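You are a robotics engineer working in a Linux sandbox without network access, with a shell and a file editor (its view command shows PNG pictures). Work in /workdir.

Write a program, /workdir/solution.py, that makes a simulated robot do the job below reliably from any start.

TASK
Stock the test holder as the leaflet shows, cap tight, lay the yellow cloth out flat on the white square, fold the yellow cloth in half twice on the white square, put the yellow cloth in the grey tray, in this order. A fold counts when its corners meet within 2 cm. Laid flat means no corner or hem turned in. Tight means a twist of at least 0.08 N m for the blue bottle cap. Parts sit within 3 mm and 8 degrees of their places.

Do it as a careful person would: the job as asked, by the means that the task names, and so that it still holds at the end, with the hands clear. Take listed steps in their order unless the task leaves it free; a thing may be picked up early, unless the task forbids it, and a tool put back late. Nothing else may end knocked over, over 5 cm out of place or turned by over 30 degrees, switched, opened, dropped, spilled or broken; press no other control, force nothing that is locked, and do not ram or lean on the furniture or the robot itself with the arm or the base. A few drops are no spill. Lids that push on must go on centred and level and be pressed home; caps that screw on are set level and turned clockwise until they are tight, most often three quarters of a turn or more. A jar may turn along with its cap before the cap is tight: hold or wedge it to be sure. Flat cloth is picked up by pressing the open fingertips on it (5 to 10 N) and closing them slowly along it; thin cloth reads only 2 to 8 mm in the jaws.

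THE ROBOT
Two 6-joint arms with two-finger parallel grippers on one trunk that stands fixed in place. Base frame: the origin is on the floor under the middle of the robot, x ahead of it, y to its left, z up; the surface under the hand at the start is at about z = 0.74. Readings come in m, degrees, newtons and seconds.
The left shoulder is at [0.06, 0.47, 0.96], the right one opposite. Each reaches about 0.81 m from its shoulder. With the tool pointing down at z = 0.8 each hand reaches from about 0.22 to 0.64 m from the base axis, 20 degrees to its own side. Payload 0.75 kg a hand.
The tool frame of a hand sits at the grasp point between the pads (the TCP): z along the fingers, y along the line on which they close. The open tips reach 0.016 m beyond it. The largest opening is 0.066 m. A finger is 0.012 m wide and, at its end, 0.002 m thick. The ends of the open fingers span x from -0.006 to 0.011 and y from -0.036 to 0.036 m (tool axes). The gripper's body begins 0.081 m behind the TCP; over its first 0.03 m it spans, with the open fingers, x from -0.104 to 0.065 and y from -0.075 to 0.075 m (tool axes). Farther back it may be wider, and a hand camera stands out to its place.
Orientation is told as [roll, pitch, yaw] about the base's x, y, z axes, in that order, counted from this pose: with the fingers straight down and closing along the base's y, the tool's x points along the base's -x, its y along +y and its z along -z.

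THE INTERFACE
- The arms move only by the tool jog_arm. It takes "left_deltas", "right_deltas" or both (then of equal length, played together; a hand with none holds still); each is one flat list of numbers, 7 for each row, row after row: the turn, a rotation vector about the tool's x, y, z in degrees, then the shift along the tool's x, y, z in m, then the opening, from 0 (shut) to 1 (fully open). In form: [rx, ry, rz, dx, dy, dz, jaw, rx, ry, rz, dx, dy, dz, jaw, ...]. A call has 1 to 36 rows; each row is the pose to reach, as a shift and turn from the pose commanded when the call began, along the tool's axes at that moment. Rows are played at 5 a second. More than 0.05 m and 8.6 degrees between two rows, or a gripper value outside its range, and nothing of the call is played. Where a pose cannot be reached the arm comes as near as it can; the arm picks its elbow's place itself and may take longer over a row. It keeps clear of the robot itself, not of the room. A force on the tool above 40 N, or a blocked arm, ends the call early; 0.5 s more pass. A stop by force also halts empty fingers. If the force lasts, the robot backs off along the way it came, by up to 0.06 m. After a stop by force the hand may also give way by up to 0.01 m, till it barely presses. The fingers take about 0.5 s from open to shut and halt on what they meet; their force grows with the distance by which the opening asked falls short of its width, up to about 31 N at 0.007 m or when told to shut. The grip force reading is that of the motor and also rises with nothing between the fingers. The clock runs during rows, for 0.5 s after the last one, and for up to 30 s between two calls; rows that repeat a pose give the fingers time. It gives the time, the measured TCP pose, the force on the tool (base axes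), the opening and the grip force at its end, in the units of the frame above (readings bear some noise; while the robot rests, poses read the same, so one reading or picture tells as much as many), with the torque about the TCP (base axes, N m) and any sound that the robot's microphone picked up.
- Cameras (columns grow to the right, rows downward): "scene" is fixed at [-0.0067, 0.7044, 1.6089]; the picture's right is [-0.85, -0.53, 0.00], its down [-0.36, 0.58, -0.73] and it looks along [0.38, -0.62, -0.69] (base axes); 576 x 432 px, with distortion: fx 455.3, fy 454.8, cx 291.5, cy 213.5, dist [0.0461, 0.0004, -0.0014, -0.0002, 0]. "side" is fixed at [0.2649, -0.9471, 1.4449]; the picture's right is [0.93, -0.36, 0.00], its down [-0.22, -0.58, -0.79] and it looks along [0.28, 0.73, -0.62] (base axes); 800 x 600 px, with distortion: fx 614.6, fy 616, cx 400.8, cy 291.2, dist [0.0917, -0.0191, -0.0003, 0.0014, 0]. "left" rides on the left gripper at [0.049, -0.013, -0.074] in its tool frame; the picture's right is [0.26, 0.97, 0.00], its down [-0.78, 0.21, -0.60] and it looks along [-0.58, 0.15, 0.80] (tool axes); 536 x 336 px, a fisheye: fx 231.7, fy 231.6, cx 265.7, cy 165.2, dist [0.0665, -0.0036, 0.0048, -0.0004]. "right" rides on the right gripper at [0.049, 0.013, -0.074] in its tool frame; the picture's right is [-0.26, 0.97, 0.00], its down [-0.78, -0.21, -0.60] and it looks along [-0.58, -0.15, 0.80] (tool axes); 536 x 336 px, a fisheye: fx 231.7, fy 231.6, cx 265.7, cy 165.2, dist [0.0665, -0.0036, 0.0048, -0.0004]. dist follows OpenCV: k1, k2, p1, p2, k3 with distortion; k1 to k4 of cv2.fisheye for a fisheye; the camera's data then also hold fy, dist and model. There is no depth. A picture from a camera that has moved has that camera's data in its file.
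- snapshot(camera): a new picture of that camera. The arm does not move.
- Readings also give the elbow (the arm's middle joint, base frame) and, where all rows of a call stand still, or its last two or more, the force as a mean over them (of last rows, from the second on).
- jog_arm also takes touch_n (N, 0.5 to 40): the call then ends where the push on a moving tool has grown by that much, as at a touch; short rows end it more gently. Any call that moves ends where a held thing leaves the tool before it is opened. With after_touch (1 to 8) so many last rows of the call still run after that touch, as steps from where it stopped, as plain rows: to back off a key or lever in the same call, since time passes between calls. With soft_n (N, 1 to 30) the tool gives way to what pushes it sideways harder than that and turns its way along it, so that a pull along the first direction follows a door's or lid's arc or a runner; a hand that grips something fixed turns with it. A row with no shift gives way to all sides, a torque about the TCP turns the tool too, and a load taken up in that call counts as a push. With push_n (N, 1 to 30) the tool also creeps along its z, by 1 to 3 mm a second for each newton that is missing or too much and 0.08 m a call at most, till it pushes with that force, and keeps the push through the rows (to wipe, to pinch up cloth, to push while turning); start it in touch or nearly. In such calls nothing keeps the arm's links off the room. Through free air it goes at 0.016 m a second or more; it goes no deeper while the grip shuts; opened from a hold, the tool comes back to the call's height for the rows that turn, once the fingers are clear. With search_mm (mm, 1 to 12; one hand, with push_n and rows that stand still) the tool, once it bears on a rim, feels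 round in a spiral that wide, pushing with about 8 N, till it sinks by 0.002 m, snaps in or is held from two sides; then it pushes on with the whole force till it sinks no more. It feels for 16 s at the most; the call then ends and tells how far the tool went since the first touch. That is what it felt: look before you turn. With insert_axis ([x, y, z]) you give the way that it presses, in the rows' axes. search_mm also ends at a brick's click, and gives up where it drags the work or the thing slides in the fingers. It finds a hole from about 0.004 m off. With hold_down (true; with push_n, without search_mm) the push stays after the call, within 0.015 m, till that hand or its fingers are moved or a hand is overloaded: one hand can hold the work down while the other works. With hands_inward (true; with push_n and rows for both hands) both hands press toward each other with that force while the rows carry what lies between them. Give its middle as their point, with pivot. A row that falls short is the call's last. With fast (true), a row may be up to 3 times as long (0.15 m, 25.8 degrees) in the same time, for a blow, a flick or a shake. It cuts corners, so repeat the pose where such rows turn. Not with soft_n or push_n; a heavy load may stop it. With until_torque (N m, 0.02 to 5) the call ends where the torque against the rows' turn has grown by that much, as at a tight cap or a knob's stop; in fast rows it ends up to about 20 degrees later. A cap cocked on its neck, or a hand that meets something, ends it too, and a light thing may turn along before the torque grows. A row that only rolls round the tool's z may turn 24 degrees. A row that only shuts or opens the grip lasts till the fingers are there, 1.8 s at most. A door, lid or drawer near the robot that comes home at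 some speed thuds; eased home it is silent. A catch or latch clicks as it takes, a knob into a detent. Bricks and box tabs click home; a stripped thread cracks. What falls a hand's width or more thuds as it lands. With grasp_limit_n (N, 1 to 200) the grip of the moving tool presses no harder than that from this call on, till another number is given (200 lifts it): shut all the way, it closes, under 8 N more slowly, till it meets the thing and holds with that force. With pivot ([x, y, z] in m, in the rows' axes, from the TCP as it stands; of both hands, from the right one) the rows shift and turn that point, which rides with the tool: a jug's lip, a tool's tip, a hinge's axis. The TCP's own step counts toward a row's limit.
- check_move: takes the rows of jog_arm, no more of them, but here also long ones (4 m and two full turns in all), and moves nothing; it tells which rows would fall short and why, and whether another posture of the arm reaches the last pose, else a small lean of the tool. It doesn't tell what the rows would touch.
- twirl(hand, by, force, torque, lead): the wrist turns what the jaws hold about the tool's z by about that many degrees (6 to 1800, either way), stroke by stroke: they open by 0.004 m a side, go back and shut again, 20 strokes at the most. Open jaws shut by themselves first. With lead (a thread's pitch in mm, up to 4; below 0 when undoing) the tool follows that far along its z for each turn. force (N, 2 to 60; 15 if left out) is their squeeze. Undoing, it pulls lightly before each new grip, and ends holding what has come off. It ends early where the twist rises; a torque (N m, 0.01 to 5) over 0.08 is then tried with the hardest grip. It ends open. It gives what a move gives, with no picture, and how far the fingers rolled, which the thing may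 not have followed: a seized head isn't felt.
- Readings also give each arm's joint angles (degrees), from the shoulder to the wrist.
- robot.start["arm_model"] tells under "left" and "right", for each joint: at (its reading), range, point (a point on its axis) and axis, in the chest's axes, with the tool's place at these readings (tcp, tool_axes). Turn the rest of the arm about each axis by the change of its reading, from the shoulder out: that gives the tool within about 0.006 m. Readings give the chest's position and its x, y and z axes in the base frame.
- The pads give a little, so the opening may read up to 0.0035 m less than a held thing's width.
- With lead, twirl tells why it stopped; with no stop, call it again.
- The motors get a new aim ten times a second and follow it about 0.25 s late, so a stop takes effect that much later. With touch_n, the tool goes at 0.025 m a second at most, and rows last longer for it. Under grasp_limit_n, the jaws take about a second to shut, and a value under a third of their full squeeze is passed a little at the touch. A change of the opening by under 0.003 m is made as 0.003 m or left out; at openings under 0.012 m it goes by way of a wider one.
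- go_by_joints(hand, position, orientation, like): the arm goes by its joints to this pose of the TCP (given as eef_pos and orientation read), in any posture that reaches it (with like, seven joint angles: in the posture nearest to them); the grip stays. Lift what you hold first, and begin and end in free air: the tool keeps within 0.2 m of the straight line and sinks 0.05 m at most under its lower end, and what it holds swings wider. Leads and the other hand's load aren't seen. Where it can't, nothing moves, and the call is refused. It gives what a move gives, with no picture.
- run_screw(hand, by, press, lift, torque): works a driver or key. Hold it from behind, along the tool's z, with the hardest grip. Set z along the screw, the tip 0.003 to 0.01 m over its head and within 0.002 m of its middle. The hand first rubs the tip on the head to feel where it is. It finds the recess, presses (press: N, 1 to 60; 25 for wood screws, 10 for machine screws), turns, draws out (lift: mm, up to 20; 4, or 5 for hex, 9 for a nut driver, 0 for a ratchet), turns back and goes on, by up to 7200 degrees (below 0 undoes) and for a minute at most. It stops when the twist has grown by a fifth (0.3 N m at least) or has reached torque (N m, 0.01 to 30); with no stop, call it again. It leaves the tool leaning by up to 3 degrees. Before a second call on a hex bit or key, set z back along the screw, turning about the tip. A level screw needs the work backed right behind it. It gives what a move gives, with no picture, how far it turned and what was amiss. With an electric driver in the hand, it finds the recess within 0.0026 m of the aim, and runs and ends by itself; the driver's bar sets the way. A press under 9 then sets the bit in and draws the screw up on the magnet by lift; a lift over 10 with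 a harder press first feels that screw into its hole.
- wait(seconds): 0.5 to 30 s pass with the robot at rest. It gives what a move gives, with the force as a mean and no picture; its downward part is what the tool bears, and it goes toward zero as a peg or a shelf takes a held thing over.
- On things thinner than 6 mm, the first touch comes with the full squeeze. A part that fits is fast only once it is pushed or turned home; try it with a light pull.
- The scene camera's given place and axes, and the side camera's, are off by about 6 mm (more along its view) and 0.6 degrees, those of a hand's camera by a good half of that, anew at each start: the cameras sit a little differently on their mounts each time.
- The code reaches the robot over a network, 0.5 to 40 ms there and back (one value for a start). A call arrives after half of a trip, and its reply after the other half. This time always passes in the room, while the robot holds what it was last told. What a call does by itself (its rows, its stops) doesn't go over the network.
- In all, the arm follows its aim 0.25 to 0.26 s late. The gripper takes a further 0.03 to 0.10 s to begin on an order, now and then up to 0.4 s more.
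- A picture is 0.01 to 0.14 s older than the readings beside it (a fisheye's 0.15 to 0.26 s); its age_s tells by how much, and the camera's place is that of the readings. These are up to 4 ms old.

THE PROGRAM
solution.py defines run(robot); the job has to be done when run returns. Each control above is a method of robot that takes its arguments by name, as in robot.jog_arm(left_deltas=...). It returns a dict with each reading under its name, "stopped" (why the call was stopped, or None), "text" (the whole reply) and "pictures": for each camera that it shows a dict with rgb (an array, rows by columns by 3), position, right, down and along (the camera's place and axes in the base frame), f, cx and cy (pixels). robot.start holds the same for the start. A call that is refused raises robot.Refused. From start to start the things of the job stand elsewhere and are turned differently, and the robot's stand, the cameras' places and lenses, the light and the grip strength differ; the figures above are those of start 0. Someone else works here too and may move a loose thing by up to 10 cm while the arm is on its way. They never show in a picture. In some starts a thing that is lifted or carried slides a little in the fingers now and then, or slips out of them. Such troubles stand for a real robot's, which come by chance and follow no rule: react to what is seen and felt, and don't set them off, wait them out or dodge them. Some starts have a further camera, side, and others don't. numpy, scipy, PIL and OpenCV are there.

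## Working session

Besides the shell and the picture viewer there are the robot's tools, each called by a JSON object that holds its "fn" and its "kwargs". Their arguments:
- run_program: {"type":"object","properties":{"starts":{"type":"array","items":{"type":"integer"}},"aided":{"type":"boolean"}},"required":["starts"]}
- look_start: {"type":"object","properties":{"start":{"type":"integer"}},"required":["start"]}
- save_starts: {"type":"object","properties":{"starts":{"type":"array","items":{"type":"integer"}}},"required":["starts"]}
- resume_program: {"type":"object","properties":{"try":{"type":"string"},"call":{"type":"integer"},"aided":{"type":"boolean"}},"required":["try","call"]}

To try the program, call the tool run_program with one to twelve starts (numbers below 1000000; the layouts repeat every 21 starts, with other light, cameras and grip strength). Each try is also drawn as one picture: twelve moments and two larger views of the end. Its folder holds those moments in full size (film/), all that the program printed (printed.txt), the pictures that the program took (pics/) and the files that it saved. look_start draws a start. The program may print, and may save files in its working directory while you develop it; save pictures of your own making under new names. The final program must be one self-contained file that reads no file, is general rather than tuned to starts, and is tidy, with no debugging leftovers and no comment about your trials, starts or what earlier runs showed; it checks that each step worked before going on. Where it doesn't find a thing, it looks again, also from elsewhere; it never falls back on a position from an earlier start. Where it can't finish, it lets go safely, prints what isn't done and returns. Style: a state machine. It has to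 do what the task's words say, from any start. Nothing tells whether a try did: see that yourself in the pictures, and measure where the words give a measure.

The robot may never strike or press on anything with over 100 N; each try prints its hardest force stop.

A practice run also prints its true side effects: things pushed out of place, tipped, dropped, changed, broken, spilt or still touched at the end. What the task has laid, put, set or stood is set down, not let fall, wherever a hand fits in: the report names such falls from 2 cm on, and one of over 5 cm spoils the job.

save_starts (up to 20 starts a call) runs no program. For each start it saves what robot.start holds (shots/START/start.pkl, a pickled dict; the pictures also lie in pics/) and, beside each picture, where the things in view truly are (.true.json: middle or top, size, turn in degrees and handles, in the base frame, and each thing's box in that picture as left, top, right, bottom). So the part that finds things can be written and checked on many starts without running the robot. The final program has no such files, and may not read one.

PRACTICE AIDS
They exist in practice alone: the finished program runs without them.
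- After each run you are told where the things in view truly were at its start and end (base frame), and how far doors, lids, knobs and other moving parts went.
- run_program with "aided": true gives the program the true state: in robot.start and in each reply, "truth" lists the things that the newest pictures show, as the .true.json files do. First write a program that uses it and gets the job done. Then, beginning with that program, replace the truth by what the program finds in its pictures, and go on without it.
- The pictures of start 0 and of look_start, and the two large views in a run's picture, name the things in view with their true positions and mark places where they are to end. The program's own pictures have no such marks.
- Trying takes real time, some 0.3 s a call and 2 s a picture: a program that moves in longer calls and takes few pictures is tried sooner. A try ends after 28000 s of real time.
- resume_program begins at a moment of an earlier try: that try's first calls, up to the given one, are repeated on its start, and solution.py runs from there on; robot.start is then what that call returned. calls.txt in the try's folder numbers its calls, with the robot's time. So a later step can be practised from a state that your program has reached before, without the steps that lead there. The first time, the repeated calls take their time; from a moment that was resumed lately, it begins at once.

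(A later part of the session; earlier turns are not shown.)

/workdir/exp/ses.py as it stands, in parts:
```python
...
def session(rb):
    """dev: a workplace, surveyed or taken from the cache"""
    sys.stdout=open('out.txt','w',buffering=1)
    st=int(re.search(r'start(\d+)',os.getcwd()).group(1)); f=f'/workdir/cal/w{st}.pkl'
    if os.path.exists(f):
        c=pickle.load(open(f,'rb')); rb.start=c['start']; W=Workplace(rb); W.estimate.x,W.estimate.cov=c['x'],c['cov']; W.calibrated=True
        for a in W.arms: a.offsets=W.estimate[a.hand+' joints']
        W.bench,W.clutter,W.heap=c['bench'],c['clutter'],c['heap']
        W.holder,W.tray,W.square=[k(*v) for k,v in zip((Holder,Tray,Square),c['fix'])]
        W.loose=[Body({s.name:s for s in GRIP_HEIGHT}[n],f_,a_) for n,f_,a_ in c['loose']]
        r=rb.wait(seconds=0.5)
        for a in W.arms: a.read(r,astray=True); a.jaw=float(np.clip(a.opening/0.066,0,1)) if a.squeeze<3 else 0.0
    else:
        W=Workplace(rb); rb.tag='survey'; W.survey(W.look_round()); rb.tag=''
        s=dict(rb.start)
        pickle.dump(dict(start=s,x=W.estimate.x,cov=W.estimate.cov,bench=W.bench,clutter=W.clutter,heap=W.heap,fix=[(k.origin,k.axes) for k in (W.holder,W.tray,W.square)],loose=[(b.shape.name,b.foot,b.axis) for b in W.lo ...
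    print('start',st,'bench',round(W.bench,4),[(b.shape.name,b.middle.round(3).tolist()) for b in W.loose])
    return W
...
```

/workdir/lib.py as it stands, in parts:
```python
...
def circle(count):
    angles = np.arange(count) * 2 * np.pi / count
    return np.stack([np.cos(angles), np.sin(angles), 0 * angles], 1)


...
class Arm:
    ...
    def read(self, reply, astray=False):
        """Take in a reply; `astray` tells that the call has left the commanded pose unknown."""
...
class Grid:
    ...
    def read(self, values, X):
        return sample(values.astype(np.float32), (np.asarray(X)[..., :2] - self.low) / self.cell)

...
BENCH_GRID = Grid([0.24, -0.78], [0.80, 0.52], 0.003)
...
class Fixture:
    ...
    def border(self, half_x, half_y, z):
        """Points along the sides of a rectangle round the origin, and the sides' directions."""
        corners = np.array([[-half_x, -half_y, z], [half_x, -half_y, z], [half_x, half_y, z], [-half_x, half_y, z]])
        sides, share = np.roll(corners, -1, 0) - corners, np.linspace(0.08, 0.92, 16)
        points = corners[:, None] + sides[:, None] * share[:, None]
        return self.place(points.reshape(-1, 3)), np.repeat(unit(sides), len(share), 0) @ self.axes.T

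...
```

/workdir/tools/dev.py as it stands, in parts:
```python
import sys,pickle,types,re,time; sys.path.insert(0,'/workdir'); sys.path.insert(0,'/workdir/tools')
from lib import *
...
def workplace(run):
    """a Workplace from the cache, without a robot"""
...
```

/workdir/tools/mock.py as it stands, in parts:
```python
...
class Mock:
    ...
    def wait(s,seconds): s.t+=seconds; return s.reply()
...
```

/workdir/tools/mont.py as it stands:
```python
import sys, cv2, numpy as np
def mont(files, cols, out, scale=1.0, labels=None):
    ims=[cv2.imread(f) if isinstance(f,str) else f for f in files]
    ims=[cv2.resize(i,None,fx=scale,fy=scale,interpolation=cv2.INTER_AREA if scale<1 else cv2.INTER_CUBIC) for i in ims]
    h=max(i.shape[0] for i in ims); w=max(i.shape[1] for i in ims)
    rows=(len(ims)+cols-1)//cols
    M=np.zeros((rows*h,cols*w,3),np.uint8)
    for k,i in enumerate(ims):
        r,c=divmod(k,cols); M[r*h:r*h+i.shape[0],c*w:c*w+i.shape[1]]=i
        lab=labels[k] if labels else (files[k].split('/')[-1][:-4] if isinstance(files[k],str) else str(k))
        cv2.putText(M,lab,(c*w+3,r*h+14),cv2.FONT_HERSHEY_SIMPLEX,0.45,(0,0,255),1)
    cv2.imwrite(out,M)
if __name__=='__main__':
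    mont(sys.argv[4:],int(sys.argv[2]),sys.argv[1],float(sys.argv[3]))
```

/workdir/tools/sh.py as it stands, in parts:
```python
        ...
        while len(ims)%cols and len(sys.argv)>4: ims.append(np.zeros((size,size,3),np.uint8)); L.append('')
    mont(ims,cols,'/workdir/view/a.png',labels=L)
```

```bash
cd /workdir && cat src/c_views.py
```

```text
# ---------------------------------------------------------------- cameras and their calibration

def picture_axes(picture):
    return nearest_rotation(np.stack([picture["right"], picture["down"], picture["along"]], 1))


class Estimate:
    """Named groups of unknowns with one joint covariance."""

    def __init__(self):
        self.x, self.cov, self.slots = np.zeros(0), np.zeros((0, 0)), {}

    def add(self, name, values, sigmas):
        if name not in self.slots:
            self.slots[name] = np.arange(len(values)) + len(self.x)
            self.x, self.cov = np.r_[self.x, values], np.pad(self.cov, (0, len(values)))
        slot = self.slots[name]
        self.x[slot], self.cov[slot], self.cov[:, slot] = values, 0.0, 0.0
        self.cov[slot, slot] = np.square(sigmas)

    def __getitem__(self, name):
        return self.x[self.slots[name]]

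    def __contains__(self, name):
        return name in self.slots


class Camera:
    """A hand's camera: its lens, its place on the hand, and what the fingers hide from it."""

    BENCH = np.array([72.0, 128.0, 92.0])

    def __init__(self, arm, picture, estimate):
        self.arm, self.estimate, self.lens = arm, estimate, Lens(picture)
        p, R = arm.pose
        self.told = R.T @ picture_axes(picture), R.T @ (picture["position"] - p)
        self.gains = np.ones(3)
        rows, columns = picture["rgb"].shape[:2]
        self.size = columns, rows
        estimate.add(arm.hand + " joints", np.zeros(6), np.radians([0.7, 0.7, 0.7, 3.0, 3.0, 3.0]))
        estimate.add(arm.hand + " camera", np.zeros(6), [0.005] * 3 + [0.003] * 3)

    @property
    def mount(self):
        own = self.estimate[self.arm.hand + " camera"]
        return rotation(own[:3]) @ self.told[0], self.told[1] + own[3:]

    def sight_depth(self, opening):
        """For each pixel, how far the camera sees before a finger is in the way."""
        R, t = self.mount
        margin = 0.001 + 1.5 * np.sqrt(np.diag(self.estimate.cov)[self.estimate.slots[self.arm.hand + " camera"][4]])
        u, v = np.meshgrid(np.arange(1, self.size[0], 3), np.arange(1, self.size[1], 3))
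        rays = self.lens.directions(np.stack([u, v], -1))
        depth = np.where(rays[..., 2] > 0.42, 9.0, 0.0).astype(np.float32)
        rays = rays @ R.T
        for reach in np.arange(0.125, 0.012, -0.003):
            depth[(finger_distance(t + rays * reach, opening) < margin) & (depth > 0)] = reach
        depth = cv2.resize(depth, None, fx=3, fy=3, interpolation=cv2.INTER_NEAREST)
        depth = cv2.erode(depth, np.ones((3, 3), np.uint8))[:self.size[1], :self.size[0]]
        depth[:2] = depth[-2:] = depth[:, :2] = depth[:, -2:] = 0
        return depth

    def balance(self, rgb):
        """Colour gains that give the green bench top its usual colour."""
        red, green, blue = np.moveaxis(rgb[::3, ::3].astype(float), -1, 0)
        bench = (green > 1.35 * red) & (green > 1.15 * blue) & (green > 35)
        if bench.sum() > 400:
            self.gains = self.BENCH / np.median(rgb[::3, ::3][bench], axis=0)
        return self.gains.astype(np.float32)


class View:
    """A picture of a hand's camera, and where that camera truly stood according to the estimate."""

    def __init__(self, camera, picture):
        arm = camera.arm
        self.camera, self.lens, self.opening = camera, camera.lens, arm.opening
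        self.rgb = np.ascontiguousarray(picture["rgb"])
        self.gains = camera.balance(self.rgb)
        self.slip = np.zeros(6)
        R = picture_axes(picture) @ camera.told[0].T
        q = arm.chain.posture(picture["position"] - R @ camera.told[1], R)
        self.q = (q + arm.q) / 2 if q is not None and np.abs(q - arm.q).max() < 0.006 else arm.q.copy()
        self.locate()

    def locate(self):
        """Work out the camera's pose and how it depends on the estimate (turn first, then shift)."""
        estimate, arm, mount = self.camera.estimate, self.camera.arm, self.camera.mount
        q = self.q + estimate[arm.hand + " joints"]
        p, axes = arm.chain.pose(q)
        R, t = axes @ mount[0], p + axes @ mount[1]
        J = arm.chain.jacobian(q, t)[[3, 4, 5, 0, 1, 2]]
        self.gain = np.zeros((6, len(estimate.x)))
        self.gain[:, estimate.slots[arm.hand + " joints"]] = J
        self.gain[:, estimate.slots[arm.hand + " camera"]] = np.kron(np.eye(2), axes)
        self.play = np.diag(np.square([2e-4] * 3 + [1e-4] * 3)) + J @ J.T * np.radians(0.04) ** 2
        self.R, self.t = rotation(self.slip[:3]) @ R, t + self.slip[3:]
        axes = self.R @ mount[0].T
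        self.tool = self.t - axes @ mount[1], axes

    def depth(self):
        return self.camera.sight_depth(self.opening)

    @property
    def clear(self):
        return self.depth > 1

    def pixels(self, X):
        return self.lens.pixels((np.asarray(X) - self.t) @ self.R)

    def sees(self, X, uv=None):
        return sample(self.depth, self.pixels(X) if uv is None else uv) > norm(X - self.t) - 0.002

    def colours(self, uv):
        return sample(self.rgb, uv).astype(np.float32) * self.gains

    def rays(self, uv):
        return self.lens.directions(uv) @ self.R.T


def spot_features(view):
    points, descriptors = cv2.SIFT_create(1200, contrastThreshold=0.012).detectAndCompute(
        cv2.cvtColor(view.rgb, cv2.COLOR_RGB2GRAY), view.clear.astype(np.uint8))
    if len(points) < 3:
        return np.tile(UP, (3, 1)), np.zeros((3, 128), np.float32)
    uv = np.array([point.pt for point in points]) - 0.25
    return view.lens.directions(uv), np.sqrt(descriptors / descriptors.sum(1, keepdims=True))


def pair_features(first, second):
    """Mutually nearest descriptors of two pictures, and how clearly each pair stands out."""
    likeness = first[1] @ second[1].T
    rows, best = np.arange(len(likeness)), likeness.argmax(1)
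    mutual = likeness.argmax(0)[best] == rows
    top = likeness[rows, best]
    likeness[rows, best] = -1
    ratio = np.sqrt(np.maximum(1 - top, 0) / np.maximum(1 - likeness.max(1), 1e-6))
    keep = mutual & (ratio < 0.9)
    return rows[keep], best[keep], ratio[keep]


def chain_features(views, features, pairs, slack, clearness):
    """Join the pairs that agree with the cameras' poses into tracks: (track, view, direction) for each sighting."""
    first = np.cumsum([0] + [len(f[0]) for f in features])
    links = [np.zeros((0, 2), int)]
    for (i, j), (a, b, ratio) in pairs.items():
        ray_a, ray_b = features[i][0][a], features[j][0][b]
        plane = unit(np.cross(views[j].t - views[i].t, ray_a @ views[i].R.T))
        good = (ratio < clearness) & (np.abs(np.sum(plane * (ray_b @ views[j].R.T), 1)) < slack)
        good &= (ray_a[:, 2] > 0.3) & (ray_b[:, 2] > 0.3)
        if slack > 0.02 and good.sum() >= 10:
            _, agree = cv2.findEssentialMat(ray_a[good, :2] / ray_a[good, 2:], ray_b[good, :2] / ray_b[good, 2:],
                                            np.eye(3), cv2.RANSAC, 0.99, 0.004, 300)
            good[good] = False if agree is None else agree[:, 0] > 0
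        if good.sum() >= (10 if slack > 0.02 else 4):
            links.append(np.stack([first[i] + a[good], first[j] + b[good]], 1))
    links = np.vstack(links)
    graph = sparse.coo_matrix((np.ones(len(links)), links.T), shape=(first[-1],) * 2)
    track = sparse.csgraph.connected_components(graph, directed=False)[1]
    view = np.repeat(np.arange(len(views)), np.diff(first))
    seen = np.zeros((track.max() + 1, len(views)), int)
    np.add.at(seen, (track, view), 1)
    keep = ((seen.max(1) == 1) & (seen.sum(1) >= 2))[track]
    return np.unique(track[keep], return_inverse=True)[1], view[keep], np.vstack([f[0] for f in features])[keep]


def adjust_bundle(estimate, prior, views, track, seen_by, directions, tolerance):
    """Fit the estimate to tracks of features. Returns how many sightings agree in each view."""
    def sightings():
        R, t = np.array([v.R for v in views]), np.array([v.t for v in views])
        return np.einsum("nij,nj->ni", R[seen_by], directions), t[seen_by]

    def per_track(values):
        total = np.zeros((track.max() + 1,) + values.shape[1:])
        np.add.at(total, track, values)
        return total

    if len(track) < 50:
        return np.zeros(len(views), int)
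    rays, origins = sightings()
    across = np.eye(3) - rays[:, :, None] * rays[:, None, :]
    A = per_track(across) + 1e-9 * np.eye(3)
    points = np.linalg.solve(A, per_track(across @ origins[:, :, None]))[..., 0]
    usable = (np.linalg.eigvalsh(A)[:, 0] > 0.01) & (np.abs(points - [0.65, 0.0, 0.88]) < [0.45, 1.1, 0.22]).all(1)
    keep = usable[track]
    if keep.sum() < 50:
        return np.zeros(len(views), int)
    track, seen_by, directions = np.unique(track[keep], return_inverse=True)[1], seen_by[keep], directions[keep]
    points, count, n = points[usable], len(views), len(estimate.x)
    focal, information = views[0].lens.focal[0], np.linalg.inv(prior[1])
    for step in range(16):
        rays, origins = sightings()
        distance = norm(points[track] - origins)[:, None]
        u = (points[track] - origins) / distance
        miss = (u - rays) * focal
        weight = 1 / (1 + (norm(miss) / max(0.5, tolerance * 0.7 ** step)) ** 2) / 0.45 ** 2
        by_point = (np.eye(3) - u[:, :, None] * u[:, None, :]) / distance[:, :, None] * focal
        by_pose = np.concatenate([skew(rays) * focal, -by_point], 2)
        point_t, pose_t = (J.transpose(0, 2, 1) * weight[:, None, None] for J in (by_point, by_pose))
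        V = np.linalg.inv(per_track(point_t @ by_point) + 100 * np.eye(3))
        pull = per_track(point_t @ miss[:, :, None])
        W = np.zeros((len(points), count, 6, 3))
        W[track, seen_by] = pose_t @ by_point
        W = W.reshape(len(points), 6 * count, 3)
        WV = (W @ V).transpose(1, 0, 2).reshape(6 * count, -1)
        S, g = -WV @ W.transpose(1, 0, 2).reshape(6 * count, -1).T, -WV @ pull.ravel()
        P, b = np.zeros((n + 6 * count,) * 2), np.zeros(n + 6 * count)
        P[:n, :n], b[:n] = information, information @ (estimate.x - prior[0])
        for k, view in enumerate(views):
            mine, block, own = seen_by == k, slice(6 * k, 6 * k + 6), slice(n + 6 * k, n + 6 * k + 6)
            S[block, block] += (pose_t[mine] @ by_pose[mine]).sum(0)
            g[block] += (pose_t[mine] @ miss[mine, :, None]).sum(0)[:, 0]
            P[own, own] = np.linalg.inv(view.play)
            b[own] = P[own, own] @ view.slip
        M = np.hstack([np.vstack([v.gain for v in views]), np.eye(6 * count)])
        covariance = np.linalg.inv(M.T @ S @ M + P)
        change = -covariance @ (M.T @ g + b)
        points = points - (V @ (pull + W.transpose(0, 2, 1) @ (M @ change)[:, None]))[..., 0]
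        estimate.x, estimate.cov = estimate.x + change[:n], covariance[:n, :n]
        for k, view in enumerate(views):
            view.slip = view.slip + change[n + 6 * k:n + 6 * k + 6]
            view.locate()
    return np.bincount(seen_by[norm(miss) < 1.0], minlength=count)


def calibrate(estimate, views):
    """Find the joint offsets and camera mounts from what the hand cameras' pictures have in common."""
    prior = estimate.x.copy(), estimate.cov.copy()
    features = [spot_features(view) for view in views]
    pairs = {(i, j): pair_features(features[i], features[j])
             for i, j in itertools.combinations(range(len(views)), 2) if norm(views[i].t - views[j].t) < 0.5}
    for slack, clearness, tolerance in ((0.2, 0.8, 20.0), (0.012, 0.85, 3.0), (0.005, 0.9, 1.0)):
        agreeing = adjust_bundle(estimate, prior, views, *chain_features(views, features, pairs, slack, clearness), tolerance)
    return agreeing
```

```bash
cd /workdir && cat > /tmp/cl.py <<'E'
import sys; sys.path.insert(0,'/workdir/tools')
from dev import *
ims=[]
for st in (30,9,5,26,47,68,7,19):
    W=workplace(st); g=BENCH_GRID
    im=cv2.applyColorMap(np.clip(W.clutter/0.16*255,0,255).astype(np.uint8),cv2.COLORMAP_JET)
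    im[W.heap>0.003]=(0,200,200)
    P=W.square.border(.15,.15,0)[0]
    for p in P: cv2.circle(im,tuple(((p[:2]-g.low)/g.cell).astype(int).tolist()),1,(255,255,255),-1)
    im=cv2.rotate(im,cv2.ROTATE_90_COUNTERCLOCKWISE)[:,::-1].copy()
    cv2.putText(im,str(st),(5,15),0,0.5,(255,255,255))
    ims.append(im)
cv2.imwrite('/workdir/view/a.png',np.vstack([np.hstack(ims[k:k+2]) for k in range(0,8,2)]))
E
python3 /tmp/cl.py
```

```text
(no output)
```

View /workdir/view/a.png

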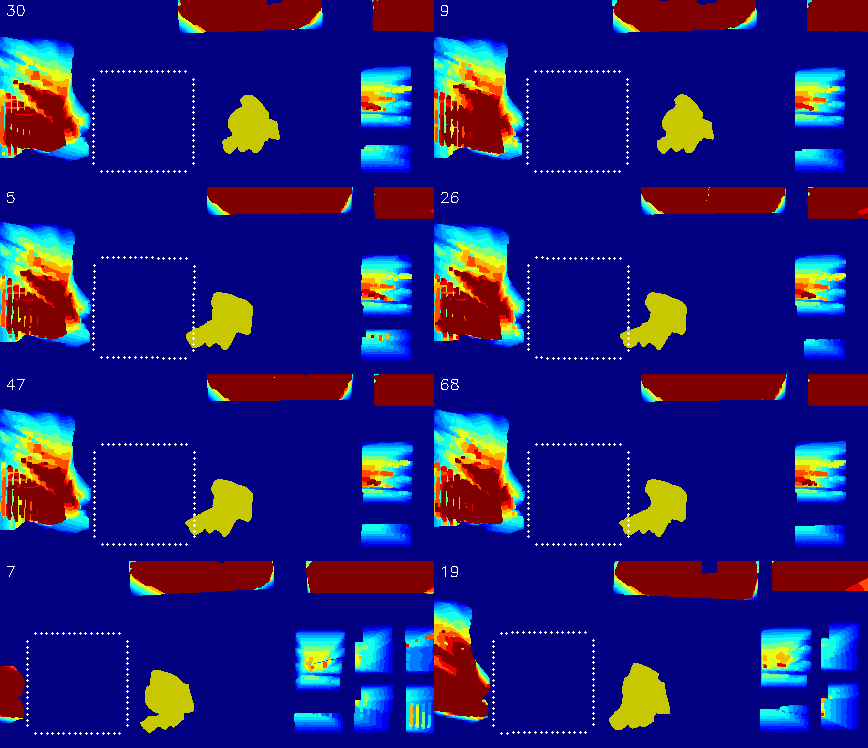

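```bash
cd /workdir && cat src/d_shapes.py && python3 - <<'E'
import re
p='/workdir/exp/ses.py'; s=open(p).read()
s=s.replace("        r=rb.wait(seconds=0.5)\n","        W.clutter=np.where((BENCH_GRID.xy[...,1]>W.square.origin[1])&(BENCH_GRID.xy[...,0]<0.72),np.minimum(W.clutter,0.065),W.clutter)\n        r=rb.wait(seconds=0.5)\n")
open(p,'w').write(s)
E
```

```text
# ---------------------------------------------------------------- colours and shapes

def likeness(colour, rgb):
    """How much balanced colours look like a named one, from 0 to 1."""
    red, green, blue = np.moveaxis(np.log(rgb + 8), -1, 0)
    r, b, light = red - green, blue - green, green - np.log(136.0)
    neutral = lambda: ramp(r, -0.42, -0.25) * ramp(r, 0.4, 0.25) * ramp(b, -0.42, -0.28) * ramp(b, 0.35, 0.2)
    return {
        "bench": lambda: ramp(r, -0.22, -0.36) * ramp(b, 0.0, -0.12) * ramp(b, -0.62, -0.48) * ramp(light, -1.2, -0.9),
        "green": lambda: ramp(r, -0.5, -0.75) * ramp(b, -0.2, -0.4),
        "yellow": lambda: ramp(r, -0.45, -0.25) * ramp(r, 0.5, 0.35) * ramp(b - r, -0.1, -0.3),
        "cloth": lambda: ramp(r, -0.3, -0.1) * ramp(r, 0.65, 0.5) * ramp(b - r, -0.15, -0.35),
        "orange": lambda: ramp(r, 0.2, 0.4),
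        "blue": lambda: ramp(b, 0.1, 0.3) * ramp(r, -0.1, -0.3),
        "white": lambda: neutral() * ramp(light, -0.9, -0.5),
        "black": lambda: ramp(r, -0.4, -0.25) * ramp(b, 0.35, 0.2) * ramp(light, -0.6, -0.9),
        "glass": lambda: ramp(b, -0.2, -0.08) * ramp(b, 0.35, 0.2) * ramp(light, -0.7, -0.4),
    }[colour]()


class Shape:
    """A turned shape. Each node of its outline, from the foot's middle round to the top's middle,
    is a height and a radius in mm and the colour from there to the next node."""

    def __init__(self, name, nodes):
        self.name = name
        self.heights, self.radii = 0.001 * np.array([node[:2] for node in nodes], float).T
        self.colours = [node[2] for node in nodes[:-1]]
        self.length, self.radius = self.heights.max(), self.radii.max()
        bends = np.abs(np.diff(np.arctan2(np.diff(self.heights), np.diff(self.radii))))
        self.rings = [k + 1 for k, bend in enumerate(bends) if bend > 0.6 or self.colours[k] != self.colours[k + 1]]

    def radius_at(self, height):
        return np.interp(height, np.maximum.accumulate(self.heights[1:-1]), self.radii[1:-1])

    def stretches(self):
        nodes = np.stack([self.heights, self.radii], 1)
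        return zip(nodes, nodes[1:], self.colours)

    def skin(self):
        """Points on the surface, their normals and their colours."""
        points, normals, colours = [], [], []
        for (h0, r0), (h1, r1), colour in self.stretches():
            span = np.hypot(h1 - h0, r1 - r0)
            count = int(np.ceil(span / 0.012)) if colour and span > 0.004 else 0
            for s in (np.arange(count) + 0.5) / max(count, 1):
                points.append(circle(8) * (r0 + (r1 - r0) * s) + UP * (h0 + (h1 - h0) * s))
                normals.append((circle(8) * (h1 - h0) - UP * (r1 - r0)) / span)
                colours += [colour] * 8
        return np.vstack(points), np.vstack(normals), np.array(colours)


class Body:
    """A turned shape somewhere in the room."""

    def __init__(self, shape, foot, axis=UP):
        self.shape, self.foot, self.axis = shape, np.array(foot, float), unit(axis)

    def at(self, height):
        return self.foot + self.axis * height

    @property
    def middle(self):
        return self.at(self.shape.length / 2)

    def moved(self, p, R):
        return Body(self.shape, p + R @ self.foot, R @ self.axis)

    def seen_from(self, p, R):
        return self.moved(-R.T @ p, R.T)

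    def distance(self, X):
        """Roughly how far points lie outside the body; below 0 inside."""
        height = (X - self.foot) @ self.axis
        out = norm(X - self.foot - height[..., None] * self.axis) - self.shape.radius_at(height)
        beyond = np.maximum(-height, height - self.shape.length)
        return np.minimum(np.maximum(out, beyond), 0) + np.hypot(np.maximum(out, 0), np.maximum(beyond, 0))

    def edges(self, eye):
        """Points on the lines that the body shows from there, and the lines' directions."""
        shape, frame = self.shape, frame_around(self.axis)
        x, y, level = (eye - self.foot) @ frame
        points, tangents = [], []
        for h, r in zip(shape.heights[shape.rings], shape.radii[shape.rings]):
            ring = circle(int(8 + r * 1500))
            points.append(ring * r + UP * h)
            tangents.append(np.cross(UP, ring))
        for (h0, r0), (h1, r1), _ in shape.stretches():
            cosine = (r0 + (r1 - r0) / (h1 - h0) * (level - h0)) / np.hypot(x, y) if h1 - h0 > 0.003 else 1
            count = int((h1 - h0) / 0.002)
            for angle in np.arccos(cosine) * np.array([-1, 1]) if abs(cosine) < 0.95 else []:
                out = toward(np.degrees(np.arctan2(y, x) + angle))
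                line = out * (r1 - r0) + UP * (h1 - h0)
                points.append(out * r0 + UP * h0 + np.outer((np.arange(count) + 0.5) / count, line))
                tangents.append(np.tile(unit(line), (count, 1)))
        return self.foot + np.vstack(points) @ frame.T, np.vstack(tangents) @ frame.T


def in_sight(view, points, bodies):
    """Which points neither a finger nor one of some bodies hides."""
    seen = view.sees(points)
    steps = np.r_[0.001:0.01:0.002, 0.01:0.12:0.004]
    along = points[:, None] + unit(view.t - points)[:, None] * steps[:, None]
    for body in bodies:
        if norm(body.middle - points).min() < 0.15:
            seen &= body.distance(along).min(1) > -0.0003
    return seen


def find_lines(view, points, tangents, reach, width=None):
    """Look across lines of a model for edges in the picture, or for bright stripes of a given width.
    Gives where they were found, the direction across, and how clear each is."""
    uv = view.pixels(points)
    along = unit(view.pixels(points + 1e-4 * tangents) - uv)
    across = np.stack([-along[:, 1], along[:, 0]], 1)
    offsets = np.linspace(-reach, reach, 2 * int(np.ceil(reach / 0.5)) + 1)
    spots = uv[:, None] + across[:, None] * offsets[:, None]

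    def colour(shift):
        return sum(view.colours(spots + (across * np.reshape(shift, (-1, 1)) + along * k)[:, None]) for k in (-1, 0, 1)) / 3

    if width is None:
        half = max(0.9, reach / 5)
        strength = norm(colour(half) - colour(-half))
    else:
        shifted = view.pixels(points + width * np.cross(UP, tangents))
        half = np.maximum(0.8 * np.abs(np.sum((shifted - uv) * across, 1)), 1.3)
        first, second, middle = (colour(k * half)[..., 0] for k in (-1, 1, 0))
        third = (colour(0.3 * half)[..., 0] + colour(-0.3 * half)[..., 0] + middle) / 3
        strength = 2 * np.sqrt(np.maximum(third - first, 0) * np.maximum(third - second, 0))
    peak = (strength[:, 1:-1] >= strength[:, :-2]) & (strength[:, 1:-1] > strength[:, 2:])
    best = 1 + np.argmax(peak * strength[:, 1:-1] * np.exp(-(offsets[1:-1] / reach) ** 2), 1)
    before, top, after = (strength[np.arange(len(uv)), best + k] for k in (-1, 0, 1))
    offset = offsets[best] + (offsets[1] - offsets[0]) * np.clip((after - before) / (2 * (2 * top - before - after) + 1e-6), -0.5, 0.5)
    return uv + across * offset[:, None], across, peak.any(1) * ramp(top, 5, 30)


def fit_motion(views, lines, centre, freedoms, reaches=(0.006, 0.003, 0.0015, 0.001)):
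    """The small motion about a centre that lays a model's lines on those in the pictures.
    `lines(view, p, R)` gives groups of points, tangents and stripe width for the model so moved, and each row
    of `freedoms` is a likely turn and shift. Gives the motion and the share of the lines that were met."""
    freedoms, amounts = np.array(freedoms, float), np.zeros(len(freedoms))
    p, R, met = np.zeros(3), np.eye(3), 0.0
    for reach in reaches:
        rows = [np.zeros((0, len(freedoms) + 3))]
        for view in views:
            scale = view.lens.focal[0] / norm(centre - view.t)
            for points, tangents, width in lines(view, p, R):
                if len(points):
                    found, across, clear = find_lines(view, points, tangents, max(reach * scale, 1.6), width)
                    uv = view.pixels(points)
                    moves = np.cross(freedoms[:, None, :3], points - centre) + freedoms[:, None, 3:]
                    slopes = np.sum((view.pixels(points + 0.01 * moves) - uv) * across, -1).T / 0.01
                    miss = np.sum((found - uv) * across, 1) + slopes @ amounts
                    rows.append(np.column_stack([slopes, miss, clear, np.full(len(uv), max(reach * scale / 3, 0.6))]))
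        rows = np.vstack(rows)
        slopes, (miss, clear, spread) = rows[:, :-3], rows[:, -3:].T
        for _ in range(5):
            weight = clear / (1 + ((miss - slopes @ amounts) / spread) ** 2) / (2 * spread) ** 2
            amounts = np.linalg.solve(slopes.T * weight @ slopes + np.eye(len(freedoms)), slopes.T * weight @ miss)
        R = rotation(amounts @ freedoms[:, :3])
        p = centre + amounts @ freedoms[:, 3:] - R @ centre
        met = np.sum((clear > 0.1) & (np.abs(miss - slopes @ amounts) < 1.0)) / (len(miss) + 10)
    return p, R, met


def shifts(*vectors):
    return [np.r_[0.0, 0.0, 0.0, vector] for vector in vectors]


def turns(*vectors):
    return [np.r_[np.radians(vector), 0.0, 0.0, 0.0] for vector in vectors]


def fit_body(views, body, centre, freedoms, others=(), **options):
    """A body moved to where its edges lie in the pictures, and how well they agree."""
    def lines(view, p, R):
        moved = body.moved(p, R)
        points, tangents = moved.edges(view.t)
        seen = in_sight(view, points, [moved, *others])
        return [(points[seen], tangents[seen], None)]

    p, R, met = fit_motion(views, lines, centre, freedoms, **options)
    return body.moved(p, R), met


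BOTTLE = Shape("bottle", [(0, 0, "white"), (0, 17, "white"), (22.5, 17, "blue"), (44.5, 17, "white"), (50.5, 17, "white"),
                          (59.5, 8.5, "white"), (70, 8.3, "white"), (70, 0)])
CAP = Shape("cap", [(0, 0, None), (0, 9.5, "blue"), (0, 12.4, "blue"), (14.7, 12.4, "blue"), (14.7, 0)])
LOUPE = Shape("loupe", [(0, 0, None), (0, 13.8, "black"), (14, 13.8, "black"), (23, 11, "black"), (29.4, 11.2, None),
                        (29.4, 8.8, "glass"), (29.4, 0)])
BRUSH = Shape("brush", [(0, 0, "orange"), (0, 4.8, "orange"), (70, 4.8, "white"), (82, 4, "black"), (96, 4.8, "black"), (96, 0)])
CELL = Shape("cell", [(0, 0, None), (0, 7, "green"), (35, 7, "yellow"), (49, 7, "yellow"), (49, 0)])
```

```bash
cd /workdir && cat src/g_parts.py src/h_stock.py exp/e6.py
```

```text
# ---------------------------------------------------------------- handling the parts

PAD = np.array([0.003, 0.0, 0.011])
GRIP_HEIGHT = {BOTTLE: 0.038, CAP: 0.008, LOUPE: 0.025, BRUSH: 0.056, CELL: 0.036}


def hold(shape, angle):
    """A part between the pads, in tool axes, with its top turned by an angle from the wrist toward the tool's x."""
    axis = about("y", -angle) @ -UP
    pad = PAD * [shape is not CAP, 1, 1]
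    return Body(shape, pad - axis * GRIP_HEIGHT[shape], axis)


def pose_holding(held, body, spin):
    """The tool's pose that puts a held part where a body is, spun about the body's axis by so many degrees."""
    R = frame_around(body.axis) @ about("z", spin) @ frame_around(held.axis).T
    return body.foot - R @ held.foot, R


def pose_near(held, body, R):
    """The tool's pose that puts a held part where a body is, with the least turn from given axes."""
    R = rotation(np.cross(R @ held.axis, body.axis)) @ R
    return body.foot - R @ held.foot, R


class Transfer:
    """One carry of a part: the arm, the tool's poses at both ends, and where the part is to go."""

    def __init__(self, arm, part, target, pick, place):
        self.arm, self.part, self.target, self.pick, self.place = arm, part, target, pick, place


class Planner:
    """Chooses how to take a part and where to put it, by way of the bench where it cannot go straight home."""

    ANGLES = (0, 15, -15, 30, -30, 45, -45, 55, -55, 70, -70, 90, -90, 110, -110, 125, -125, 135, -135, 150, -150)

    def __init__(self, place, part, goal):
        self.place, self.part, self.goal, self.known = place, part, goal, {}

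    def best_pose(self, arm, body, angle):
        """The cost and the tool's pose of the best way to have a part there in a certain hold."""
        if (arm, body, angle) not in self.known:
            self.known[arm, body, angle] = self.search(arm, body, angle)
        return self.known[arm, body, angle]

    def search(self, arm, body, angle):
        held, options = hold(body.shape, angle), []
        opening = 2 * body.shape.radius + (0.008 if body is self.goal else 0.012)
        for spin in range(0, 360, 10):
            p, R = pose_holding(held, body, spin)
            if R[2, 2] > -0.55 or abs(R[2, 1]) > 0.2:
                continue
            tips = p[2] + hand_points(opening)[0][:16] @ R[2]
            p = p + UP * max(self.place.bench + 0.001 - tips.min(), 0.0)
            joints = [arm.joints_for(p + UP * rise, R) for rise in (0.0, 0.05)]
            if all(q is not None for q in joints):
                options.append((max(map(arm.strain, joints)) + 3 * abs(R[2, 1]), (p, R)))
        if not options:
            return np.inf, None
        poses = [(p + UP * rise, R) for _, (p, R) in options for rise in (0.0, 0.015, 0.035)]
        room = self.place.clearance(poses, opening, without=self.part).reshape(-1, 3).min(1)
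        costs = np.where(room > 0.0015, [cost for cost, _ in options] + 2 * ramp(room, 0.009, 0.0015), np.inf)
        return costs.min(), options[np.argmin(costs)][1]

    def transfer(self, source, target):
        """The cost and the best way of one carry."""
        best = np.inf, None
        for arm in self.place.arms:
            if max(arm.distance_to(source.middle), arm.distance_to(target.middle)) > 0.76:
                continue
            for angle in self.ANGLES[:1] if target is self.goal and target.shape is CAP else self.ANGLES:
                leans = [abs(abs(angle) - angle_between(body.axis, UP)) for body in (source, target)]
                cost = sum((lean / 45) ** 2 for lean in leans)
                if max(leans) < 56 and cost < best[0]:
                    ends = []
                    for body in (target, source):
                        more, pose = self.best_pose(arm, body, angle) if cost < best[0] else (np.inf, None)
                        cost, ends = cost + more, [pose] + ends
                    if cost < best[0]:
                        best = cost, Transfer(arm, source, target, *ends)
        return best

    def free_spots(self):
        """Bare places on the bench, those that suit the arm at the holder first."""
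        place, grid = self.place, Grid([0.32, -0.5], [0.62, 0.3], 0.03)
        spots = grid.xy.reshape(-1, 2)
        around = np.vstack([circle(12) * radius for radius in (0.0, 0.018, 0.036, 0.05)])
        free = place.room_at(at_height(spots[:, None] + around[:, :2], place.bench + 0.004), self.part).min(1) > 0.004
        free &= np.abs(place.tray.own(at_height(spots, 0.0))[:, :2]).max(1) > Tray.HALF
        main = min(place.arms, key=lambda arm: arm.distance_to(self.goal.foot))
        reached = np.any([(arm.distance_to(spots) < 0.72) & (arm.distance_to(self.part.middle) < 0.76) for arm in place.arms], 0)
        spots = spots[free & reached]
        cost = np.abs(main.distance_to(spots) - 0.48) + 0.15 * norm(spots - self.part.middle[:2])
        return spots[np.argsort(cost)], main

    def next_transfer(self):
        direct = self.transfer(self.part, self.goal)
        if direct[0] < 4.5:
            return direct[1]
        spots, main = self.free_spots()
        shape, options, tried = self.part.shape, [(direct[0] - 2, direct[1])], []
        for spot in spots:
            if any(norm(spot - other) < 0.04 for other in tried):
                continue
            tried.append(spot)
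            lying = [toward(main.heading_to(spot) + turn) for turn in (180, 140, 220, 90, 270)]
            for axes in ([] if shape is BRUSH else [[UP]]) + ([lying] if self.part.axis[2] < 0.5 else []):
                for axis in axes:
                    target = resting(shape, spot, self.place.bench, axis)
                    cost, first = self.transfer(self.part, target)
                    gain = main.distance_to(self.part.middle) - main.distance_to(spot) + 0.3 * (axis[2] - self.part.axis[2])
                    if first:
                        rest = self.transfer(target, self.goal)[0]
                        options.append((0.5 * cost + (rest if rest < np.inf else 10 - gain if gain > 0.03 else np.inf), first))
            if sum(cost < 10 for cost, _ in options) >= 4 or len(tried) > 14:
                break
        cost, best = min(options, key=lambda option: option[0])
        if cost == np.inf:
            raise Failed(f"no hand can get at the {shape.name}")
        return best


class Carry:
    """Carries out a transfer."""

    def __init__(self, place, transfer):
        self.place, self.transfer, self.arm, self.shape = place, transfer, transfer.arm, transfer.part.shape
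        self.held = None

    def pick_up(self):
        """Look at the part from close by and take it."""
        place, arm, part, shape, (p, R) = self.place, self.arm, self.transfer.part, self.shape, self.transfer.pick
        opening = 2 * shape.radius + 0.012
        top = max(part.at(0)[2], part.at(shape.length)[2]) + shape.radius * (abs(part.axis[2]) < 0.5)
        rise = min(max(top + 0.028 - p[2], 0.04), 0.05)
        place.park(place.other(arm))
        place.travel(arm, (p + UP * rise, R), opening=max(opening, 0.04))
        view, others = place.look(arm), place.bodies(without=part)
        seen, met = settle([view], part, others)
        if met * colour_fit([view], [seen], hiders=others)[0] < 0.2:
            raise Moved(f"the {shape.name} is not where it was")
        p, R = pose_near(part.seen_from(p, R), seen, R)
        arm.move([(p + UP * rise * 0.6, R)], opening=opening)
        if not arm.move([(p, R)], step=0.015, touch_n=18) or arm.pose[0][2] > p[2] + 0.006:
            raise Moved(f"something is in the way of the {shape.name}")
        arm.aim(np.zeros(3), p, within=0.0007)
        arm.grip(0.0, rows=3)
        place.loose.remove(part)
        if not self.grips:
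            arm.grip(opening)
            raise Moved(f"the fingers did not find the {shape.name}")
        held = seen.seen_from(*arm.pose)
        self.held = Body(shape, held.foot * [1, 0, 1], held.axis * [1, 0, 1])

    @property
    def grips(self):
        width = 2 * self.shape.radius_at(GRIP_HEIGHT[self.shape] - 0.004)
        return width - 0.007 < self.arm.opening < 2 * self.shape.radius + 0.004

    @property
    def body(self):
        return self.held.moved(*self.arm.pose)

    def check_hold(self):
        """See how the part lies in the hand, where it may have slid. Gives the view."""
        view = self.place.look(self.arm)
        if not self.grips:
            raise Moved(f"the {self.shape.name} has slipped out of the fingers")
        p, R = view.tool
        pad, tries = p + R @ PAD, []
        freedoms = shifts(R[:, 0] * 0.002, R[:, 1] * 0.0005, R[:, 2] * 0.002) + turns(R[:, 1] * 3, R[:, 0] * 1.0)
        for slide, turn in itertools.product((0.0, 0.005, 0.01, -0.005), (0, 10, -10, 20, -20)):
            swung = rotation(R[:, 1] * np.radians(turn))
            guess = self.held.moved(p, R).moved(pad - swung @ pad - UP * slide, swung)
            seen, met = fit_body([view], guess, pad, freedoms, reaches=(0.004, 0.002, 0.001, 0.0006))
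            tries.append((met * colour_fit([view], [seen])[0] * (0.85 if slide or turn else 1.0), seen))
        score, seen = max(tries, key=lambda pair: pair[0])
        note("hold", self.shape.name, round(tries[0][0], 2), round(score, 2), (seen.seen_from(p, R).foot - self.held.foot) * 1e3, angle_between(seen.axis, R @ self.held.axis))
        if score > 0.2:
            self.held = seen.seen_from(p, R)
        return view

    def over(self, point, height):
        return pose_near(self.held, Body(self.shape, point + UP * height, self.transfer.target.axis), self.transfer.place[1])

    def bring_over(self, point):
        try:
            self.place.travel(self.arm, self.over(point, 0.016), held=self.held, least_rise=0.02)
        finally:
            if not self.grips:
                raise Moved(f"the {self.shape.name} has slipped out of the fingers")
        return self.check_hold()

    def lower_to(self, height, step):
        self.arm.shift(UP * (height - self.body.foot[2]), step=step)

    def enter(self, mouth, depth):
        """Lead the part's foot into a mouth. Tells whether it went in by a depth."""
        arm = self.arm
        arm.move([self.over(mouth, 0.006)], step=0.005)
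        arm.aim(self.held.foot, mouth)
        self.lower_to(mouth[2] - depth - 0.003, 0.004)
        note("enter", (self.body.foot - mouth) * 1e3, arm.force)
        if self.body.foot[2] > mouth[2] - depth:
            arm.press(8, search_mm=4, insert_axis=(arm.pose[1].T @ -UP).tolist())
            note("searched", (self.body.foot - mouth) * 1e3, arm.force)
        return self.body.foot[2] < mouth[2] - depth

    def let_go(self):
        arm = self.arm
        arm.bear(arm.q, np.zeros(3))
        arm.grip(2 * self.shape.radius + 0.008, rows=2)
        self.held = None
        arm.shift(UP * 0.05, step=0.02)

    def set_down(self):
        """Put the part on the bench, for another grip."""
        target = self.transfer.target
        self.bring_over(target.foot)
        self.arm.move([self.over(target.foot, 0.006), self.over(target.foot, -0.002)], step=0.005)
        self.let_go()
        self.place.loose.append(target)

    def seat(self, number):
        """Put the part into its socket."""
        place = self.place
        for _ in range(3):
            tube = place.holder.tubes[number]
            view = self.bring_over(tube.at(tube.shape.length))
            holder, _ = place.holder.fit([view], shifts(*np.diag([0.002, 0.002, 0.0005])) + turns(UP * 0.3),
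                                         others=[*place.seated.values(), self.held.moved(*view.tool)], reaches=(0.003, 0.0015, 0.001))
            tube = holder.tubes[number]
            if self.enter(tube.at(tube.shape.length), 0.003):
                self.lower_to(tube.at(Holder.PLATE)[2] - 0.002, 0.008)
                note("home", (self.body.foot - tube.at(Holder.PLATE)) * 1e3, self.arm.force)
                if self.body.foot[2] < tube.at(Holder.PLATE)[2] + 0.008:
                    return self.let_go()
            self.lower_to(tube.at(tube.shape.length)[2] + 0.02, 0.01)
        raise Failed(f"the {self.shape.name} does not go into its socket")

    def set_on_bottle(self):
        """Put the cap on the bottle's neck, and keep hold of it."""
        place = self.place
        for _ in range(3):
            bottle = place.holder.seat(0)
            view = self.bring_over(bottle.at(BOTTLE.length))
            bottle, _ = fit_body([view], bottle, bottle.at(BOTTLE.length), shifts(*np.diag([0.002, 0.002, 0.0005])),
                                 others=[self.held.moved(*view.tool), place.holder.tubes[0]], reaches=(0.003, 0.0015, 0.001))
            if self.enter(bottle.at(BOTTLE.length), 0.002):
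                return
            self.lower_to(bottle.at(BOTTLE.length)[2] + 0.02, 0.01)
        raise Failed("the cap does not go onto the bottle")


class Capping:
    """Screws the cap down. The bottle would spin in its socket, so for the last turn it is tilted until it jams."""

    PITCH, THREAD = 0.003, 530
    ROLL_LIMIT, JAM_TILT = 160, 5.5

    def __init__(self, place, arm):
        self.place, self.arm, self.turned = place, arm, 0.0
        if arm.astray:
            arm.swing(arm.q)
        arm.bear(arm.q, -UP * 3)
        self.start = arm.pose[0]

    def joints(self, tilt=0.0):
        """Motor angles with the fingers on the cap, as far down as it has got, tilted sideways with the bottle."""
        arm, side = self.arm, toward(self.arm.heading_to(self.start) + 90)
        p = self.start - UP * self.PITCH * np.clip(self.turned, 0, self.THREAD) / 360
        pivot, swung = at_height(p, self.place.bench + 0.017), rotation(np.cross(UP, side) * np.radians(tilt))
        q = arm.joints_for(pivot + swung @ (p - pivot), swung @ tool_axes(arm.heading_to(p)), margin=0.0)
        if q is None:
            raise Failed("the hand cannot stand upright over the bottle")
        return np.r_[q[:5], arm.q[5]], side

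    def turn(self, degrees, wedge=0.0):
        """Turn the cap, with new grips as needed and with a sideways force. Gives the twists read on the way."""
        arm, sense, twists = self.arm, np.sign(degrees), []
        while abs(degrees) > 1:
            if self.ROLL_LIMIT - sense * np.degrees(arm.q[5]) < min(abs(degrees), 200 if wedge else 60):
                arm.grip(2 * CAP.radius + 0.01)
                arm.roll(-sense * self.ROLL_LIMIT - np.degrees(arm.q[5]))
                play({arm: arm.commands_for([self.joints()[0]])})
                arm.grip(0.0, rows=2)
            if abs(arm.opening - 2 * CAP.radius) > 0.005:
                raise Moved("the fingers have lost the cap")
            stroke = sense * min(abs(degrees), self.ROLL_LIMIT - sense * np.degrees(arm.q[5]))
            q, side = self.joints(self.JAM_TILT if wedge else 0.0)
            arm.bear(q, side * wedge - UP * 4 * (sense > 0))
            count = int(np.ceil(abs(stroke) / (25 if wedge else 80)))
            twists += [sense * arm.roll(stroke / count) for _ in range(count)]
            self.turned, degrees = self.turned + stroke, degrees - stroke
            arm.bear(self.joints()[0], np.zeros(3))
        return twists

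    def tighten(self):
        """Tells whether the twist rose well beyond that of the running thread."""
        running = np.median(self.turn(400))
        for wedge in (6, 8, 10):
            twists = self.turn(200, wedge)
            note("twist", running, np.round(twists, 2), (self.arm.pose[0] - self.start) * 1e3, self.arm.opening)
            if np.mean(twists[-5:]) - running > 0.12:
                return True
        return False
def note(*a): print('    ',*a)
def main(rb):
    W=session(rb)
    goals=[W.holder.seat(k) for k in range(6)]
    order=[(0,goals[0]),('cap',Body(CAP,goals[0].at(0.066)))]+list(enumerate(goals))[1:]
    fails=0
    for k,goal in order:
        while k not in W.seated and fails<4:
            C=None
            try:
                c=[b for b in W.loose if b.shape is goal.shape]
                if not c: raise Moved('no '+goal.shape.name)
                part=min(c,key=lambda b:norm(b.middle-goal.foot))
                t0=time.process_time(); T=Planner(W,part,goal).next_transfer(); a=T.arm
                print(a.reply['t'],len(rb.log),goal.shape.name,a.hand,part.middle,part.axis,'direct' if T.target is goal else T.target.middle,'lean',[round(angle_between(x[1][:,2],-UP)) for x in (T.pick,T.place)],'cpu',round(time.process_time()-t0,1))
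                C=Carry(W,T); rb.tag='pick'; C.pick_up(); rb.tag='hold'
                if T.target is not goal: C.set_down(); continue
                if k=='cap':
                    C.set_on_bottle(); print('   tight',Capping(W,a).tighten()); C.let_go(); goal=Body(CAP,goals[0].at(0.0615))
                else: C.seat(k)
                rb.tag='check'; view=W.look(a); others=W.bodies(); seen,met=fit_body([view],goal,goal.middle,shifts(*np.diag([.002,.002,.002])),others)
                print('   check',(seen.foot-goal.foot)*1e3,round(met,2),colour_fit([view],[seen],hiders=others).round(2),true_of(rb,goal))
                W.seated[k]=goal
            except Failed as e:
                fails+=1; print('FAILED',repr(e),len(rb.log),[a.reply['stopped'] for a in W.arms])
                if C and C.held and C.grips: return
                rb.tag='survey'; W.survey(W.look_round()); print([(b.shape.name,b.middle.round(3).tolist(),b.axis[2].round()) for b in W.loose])
    W.park(W.arms[1]); print('DONE',len(W.seated),W.arms[1].reply['t'])
```

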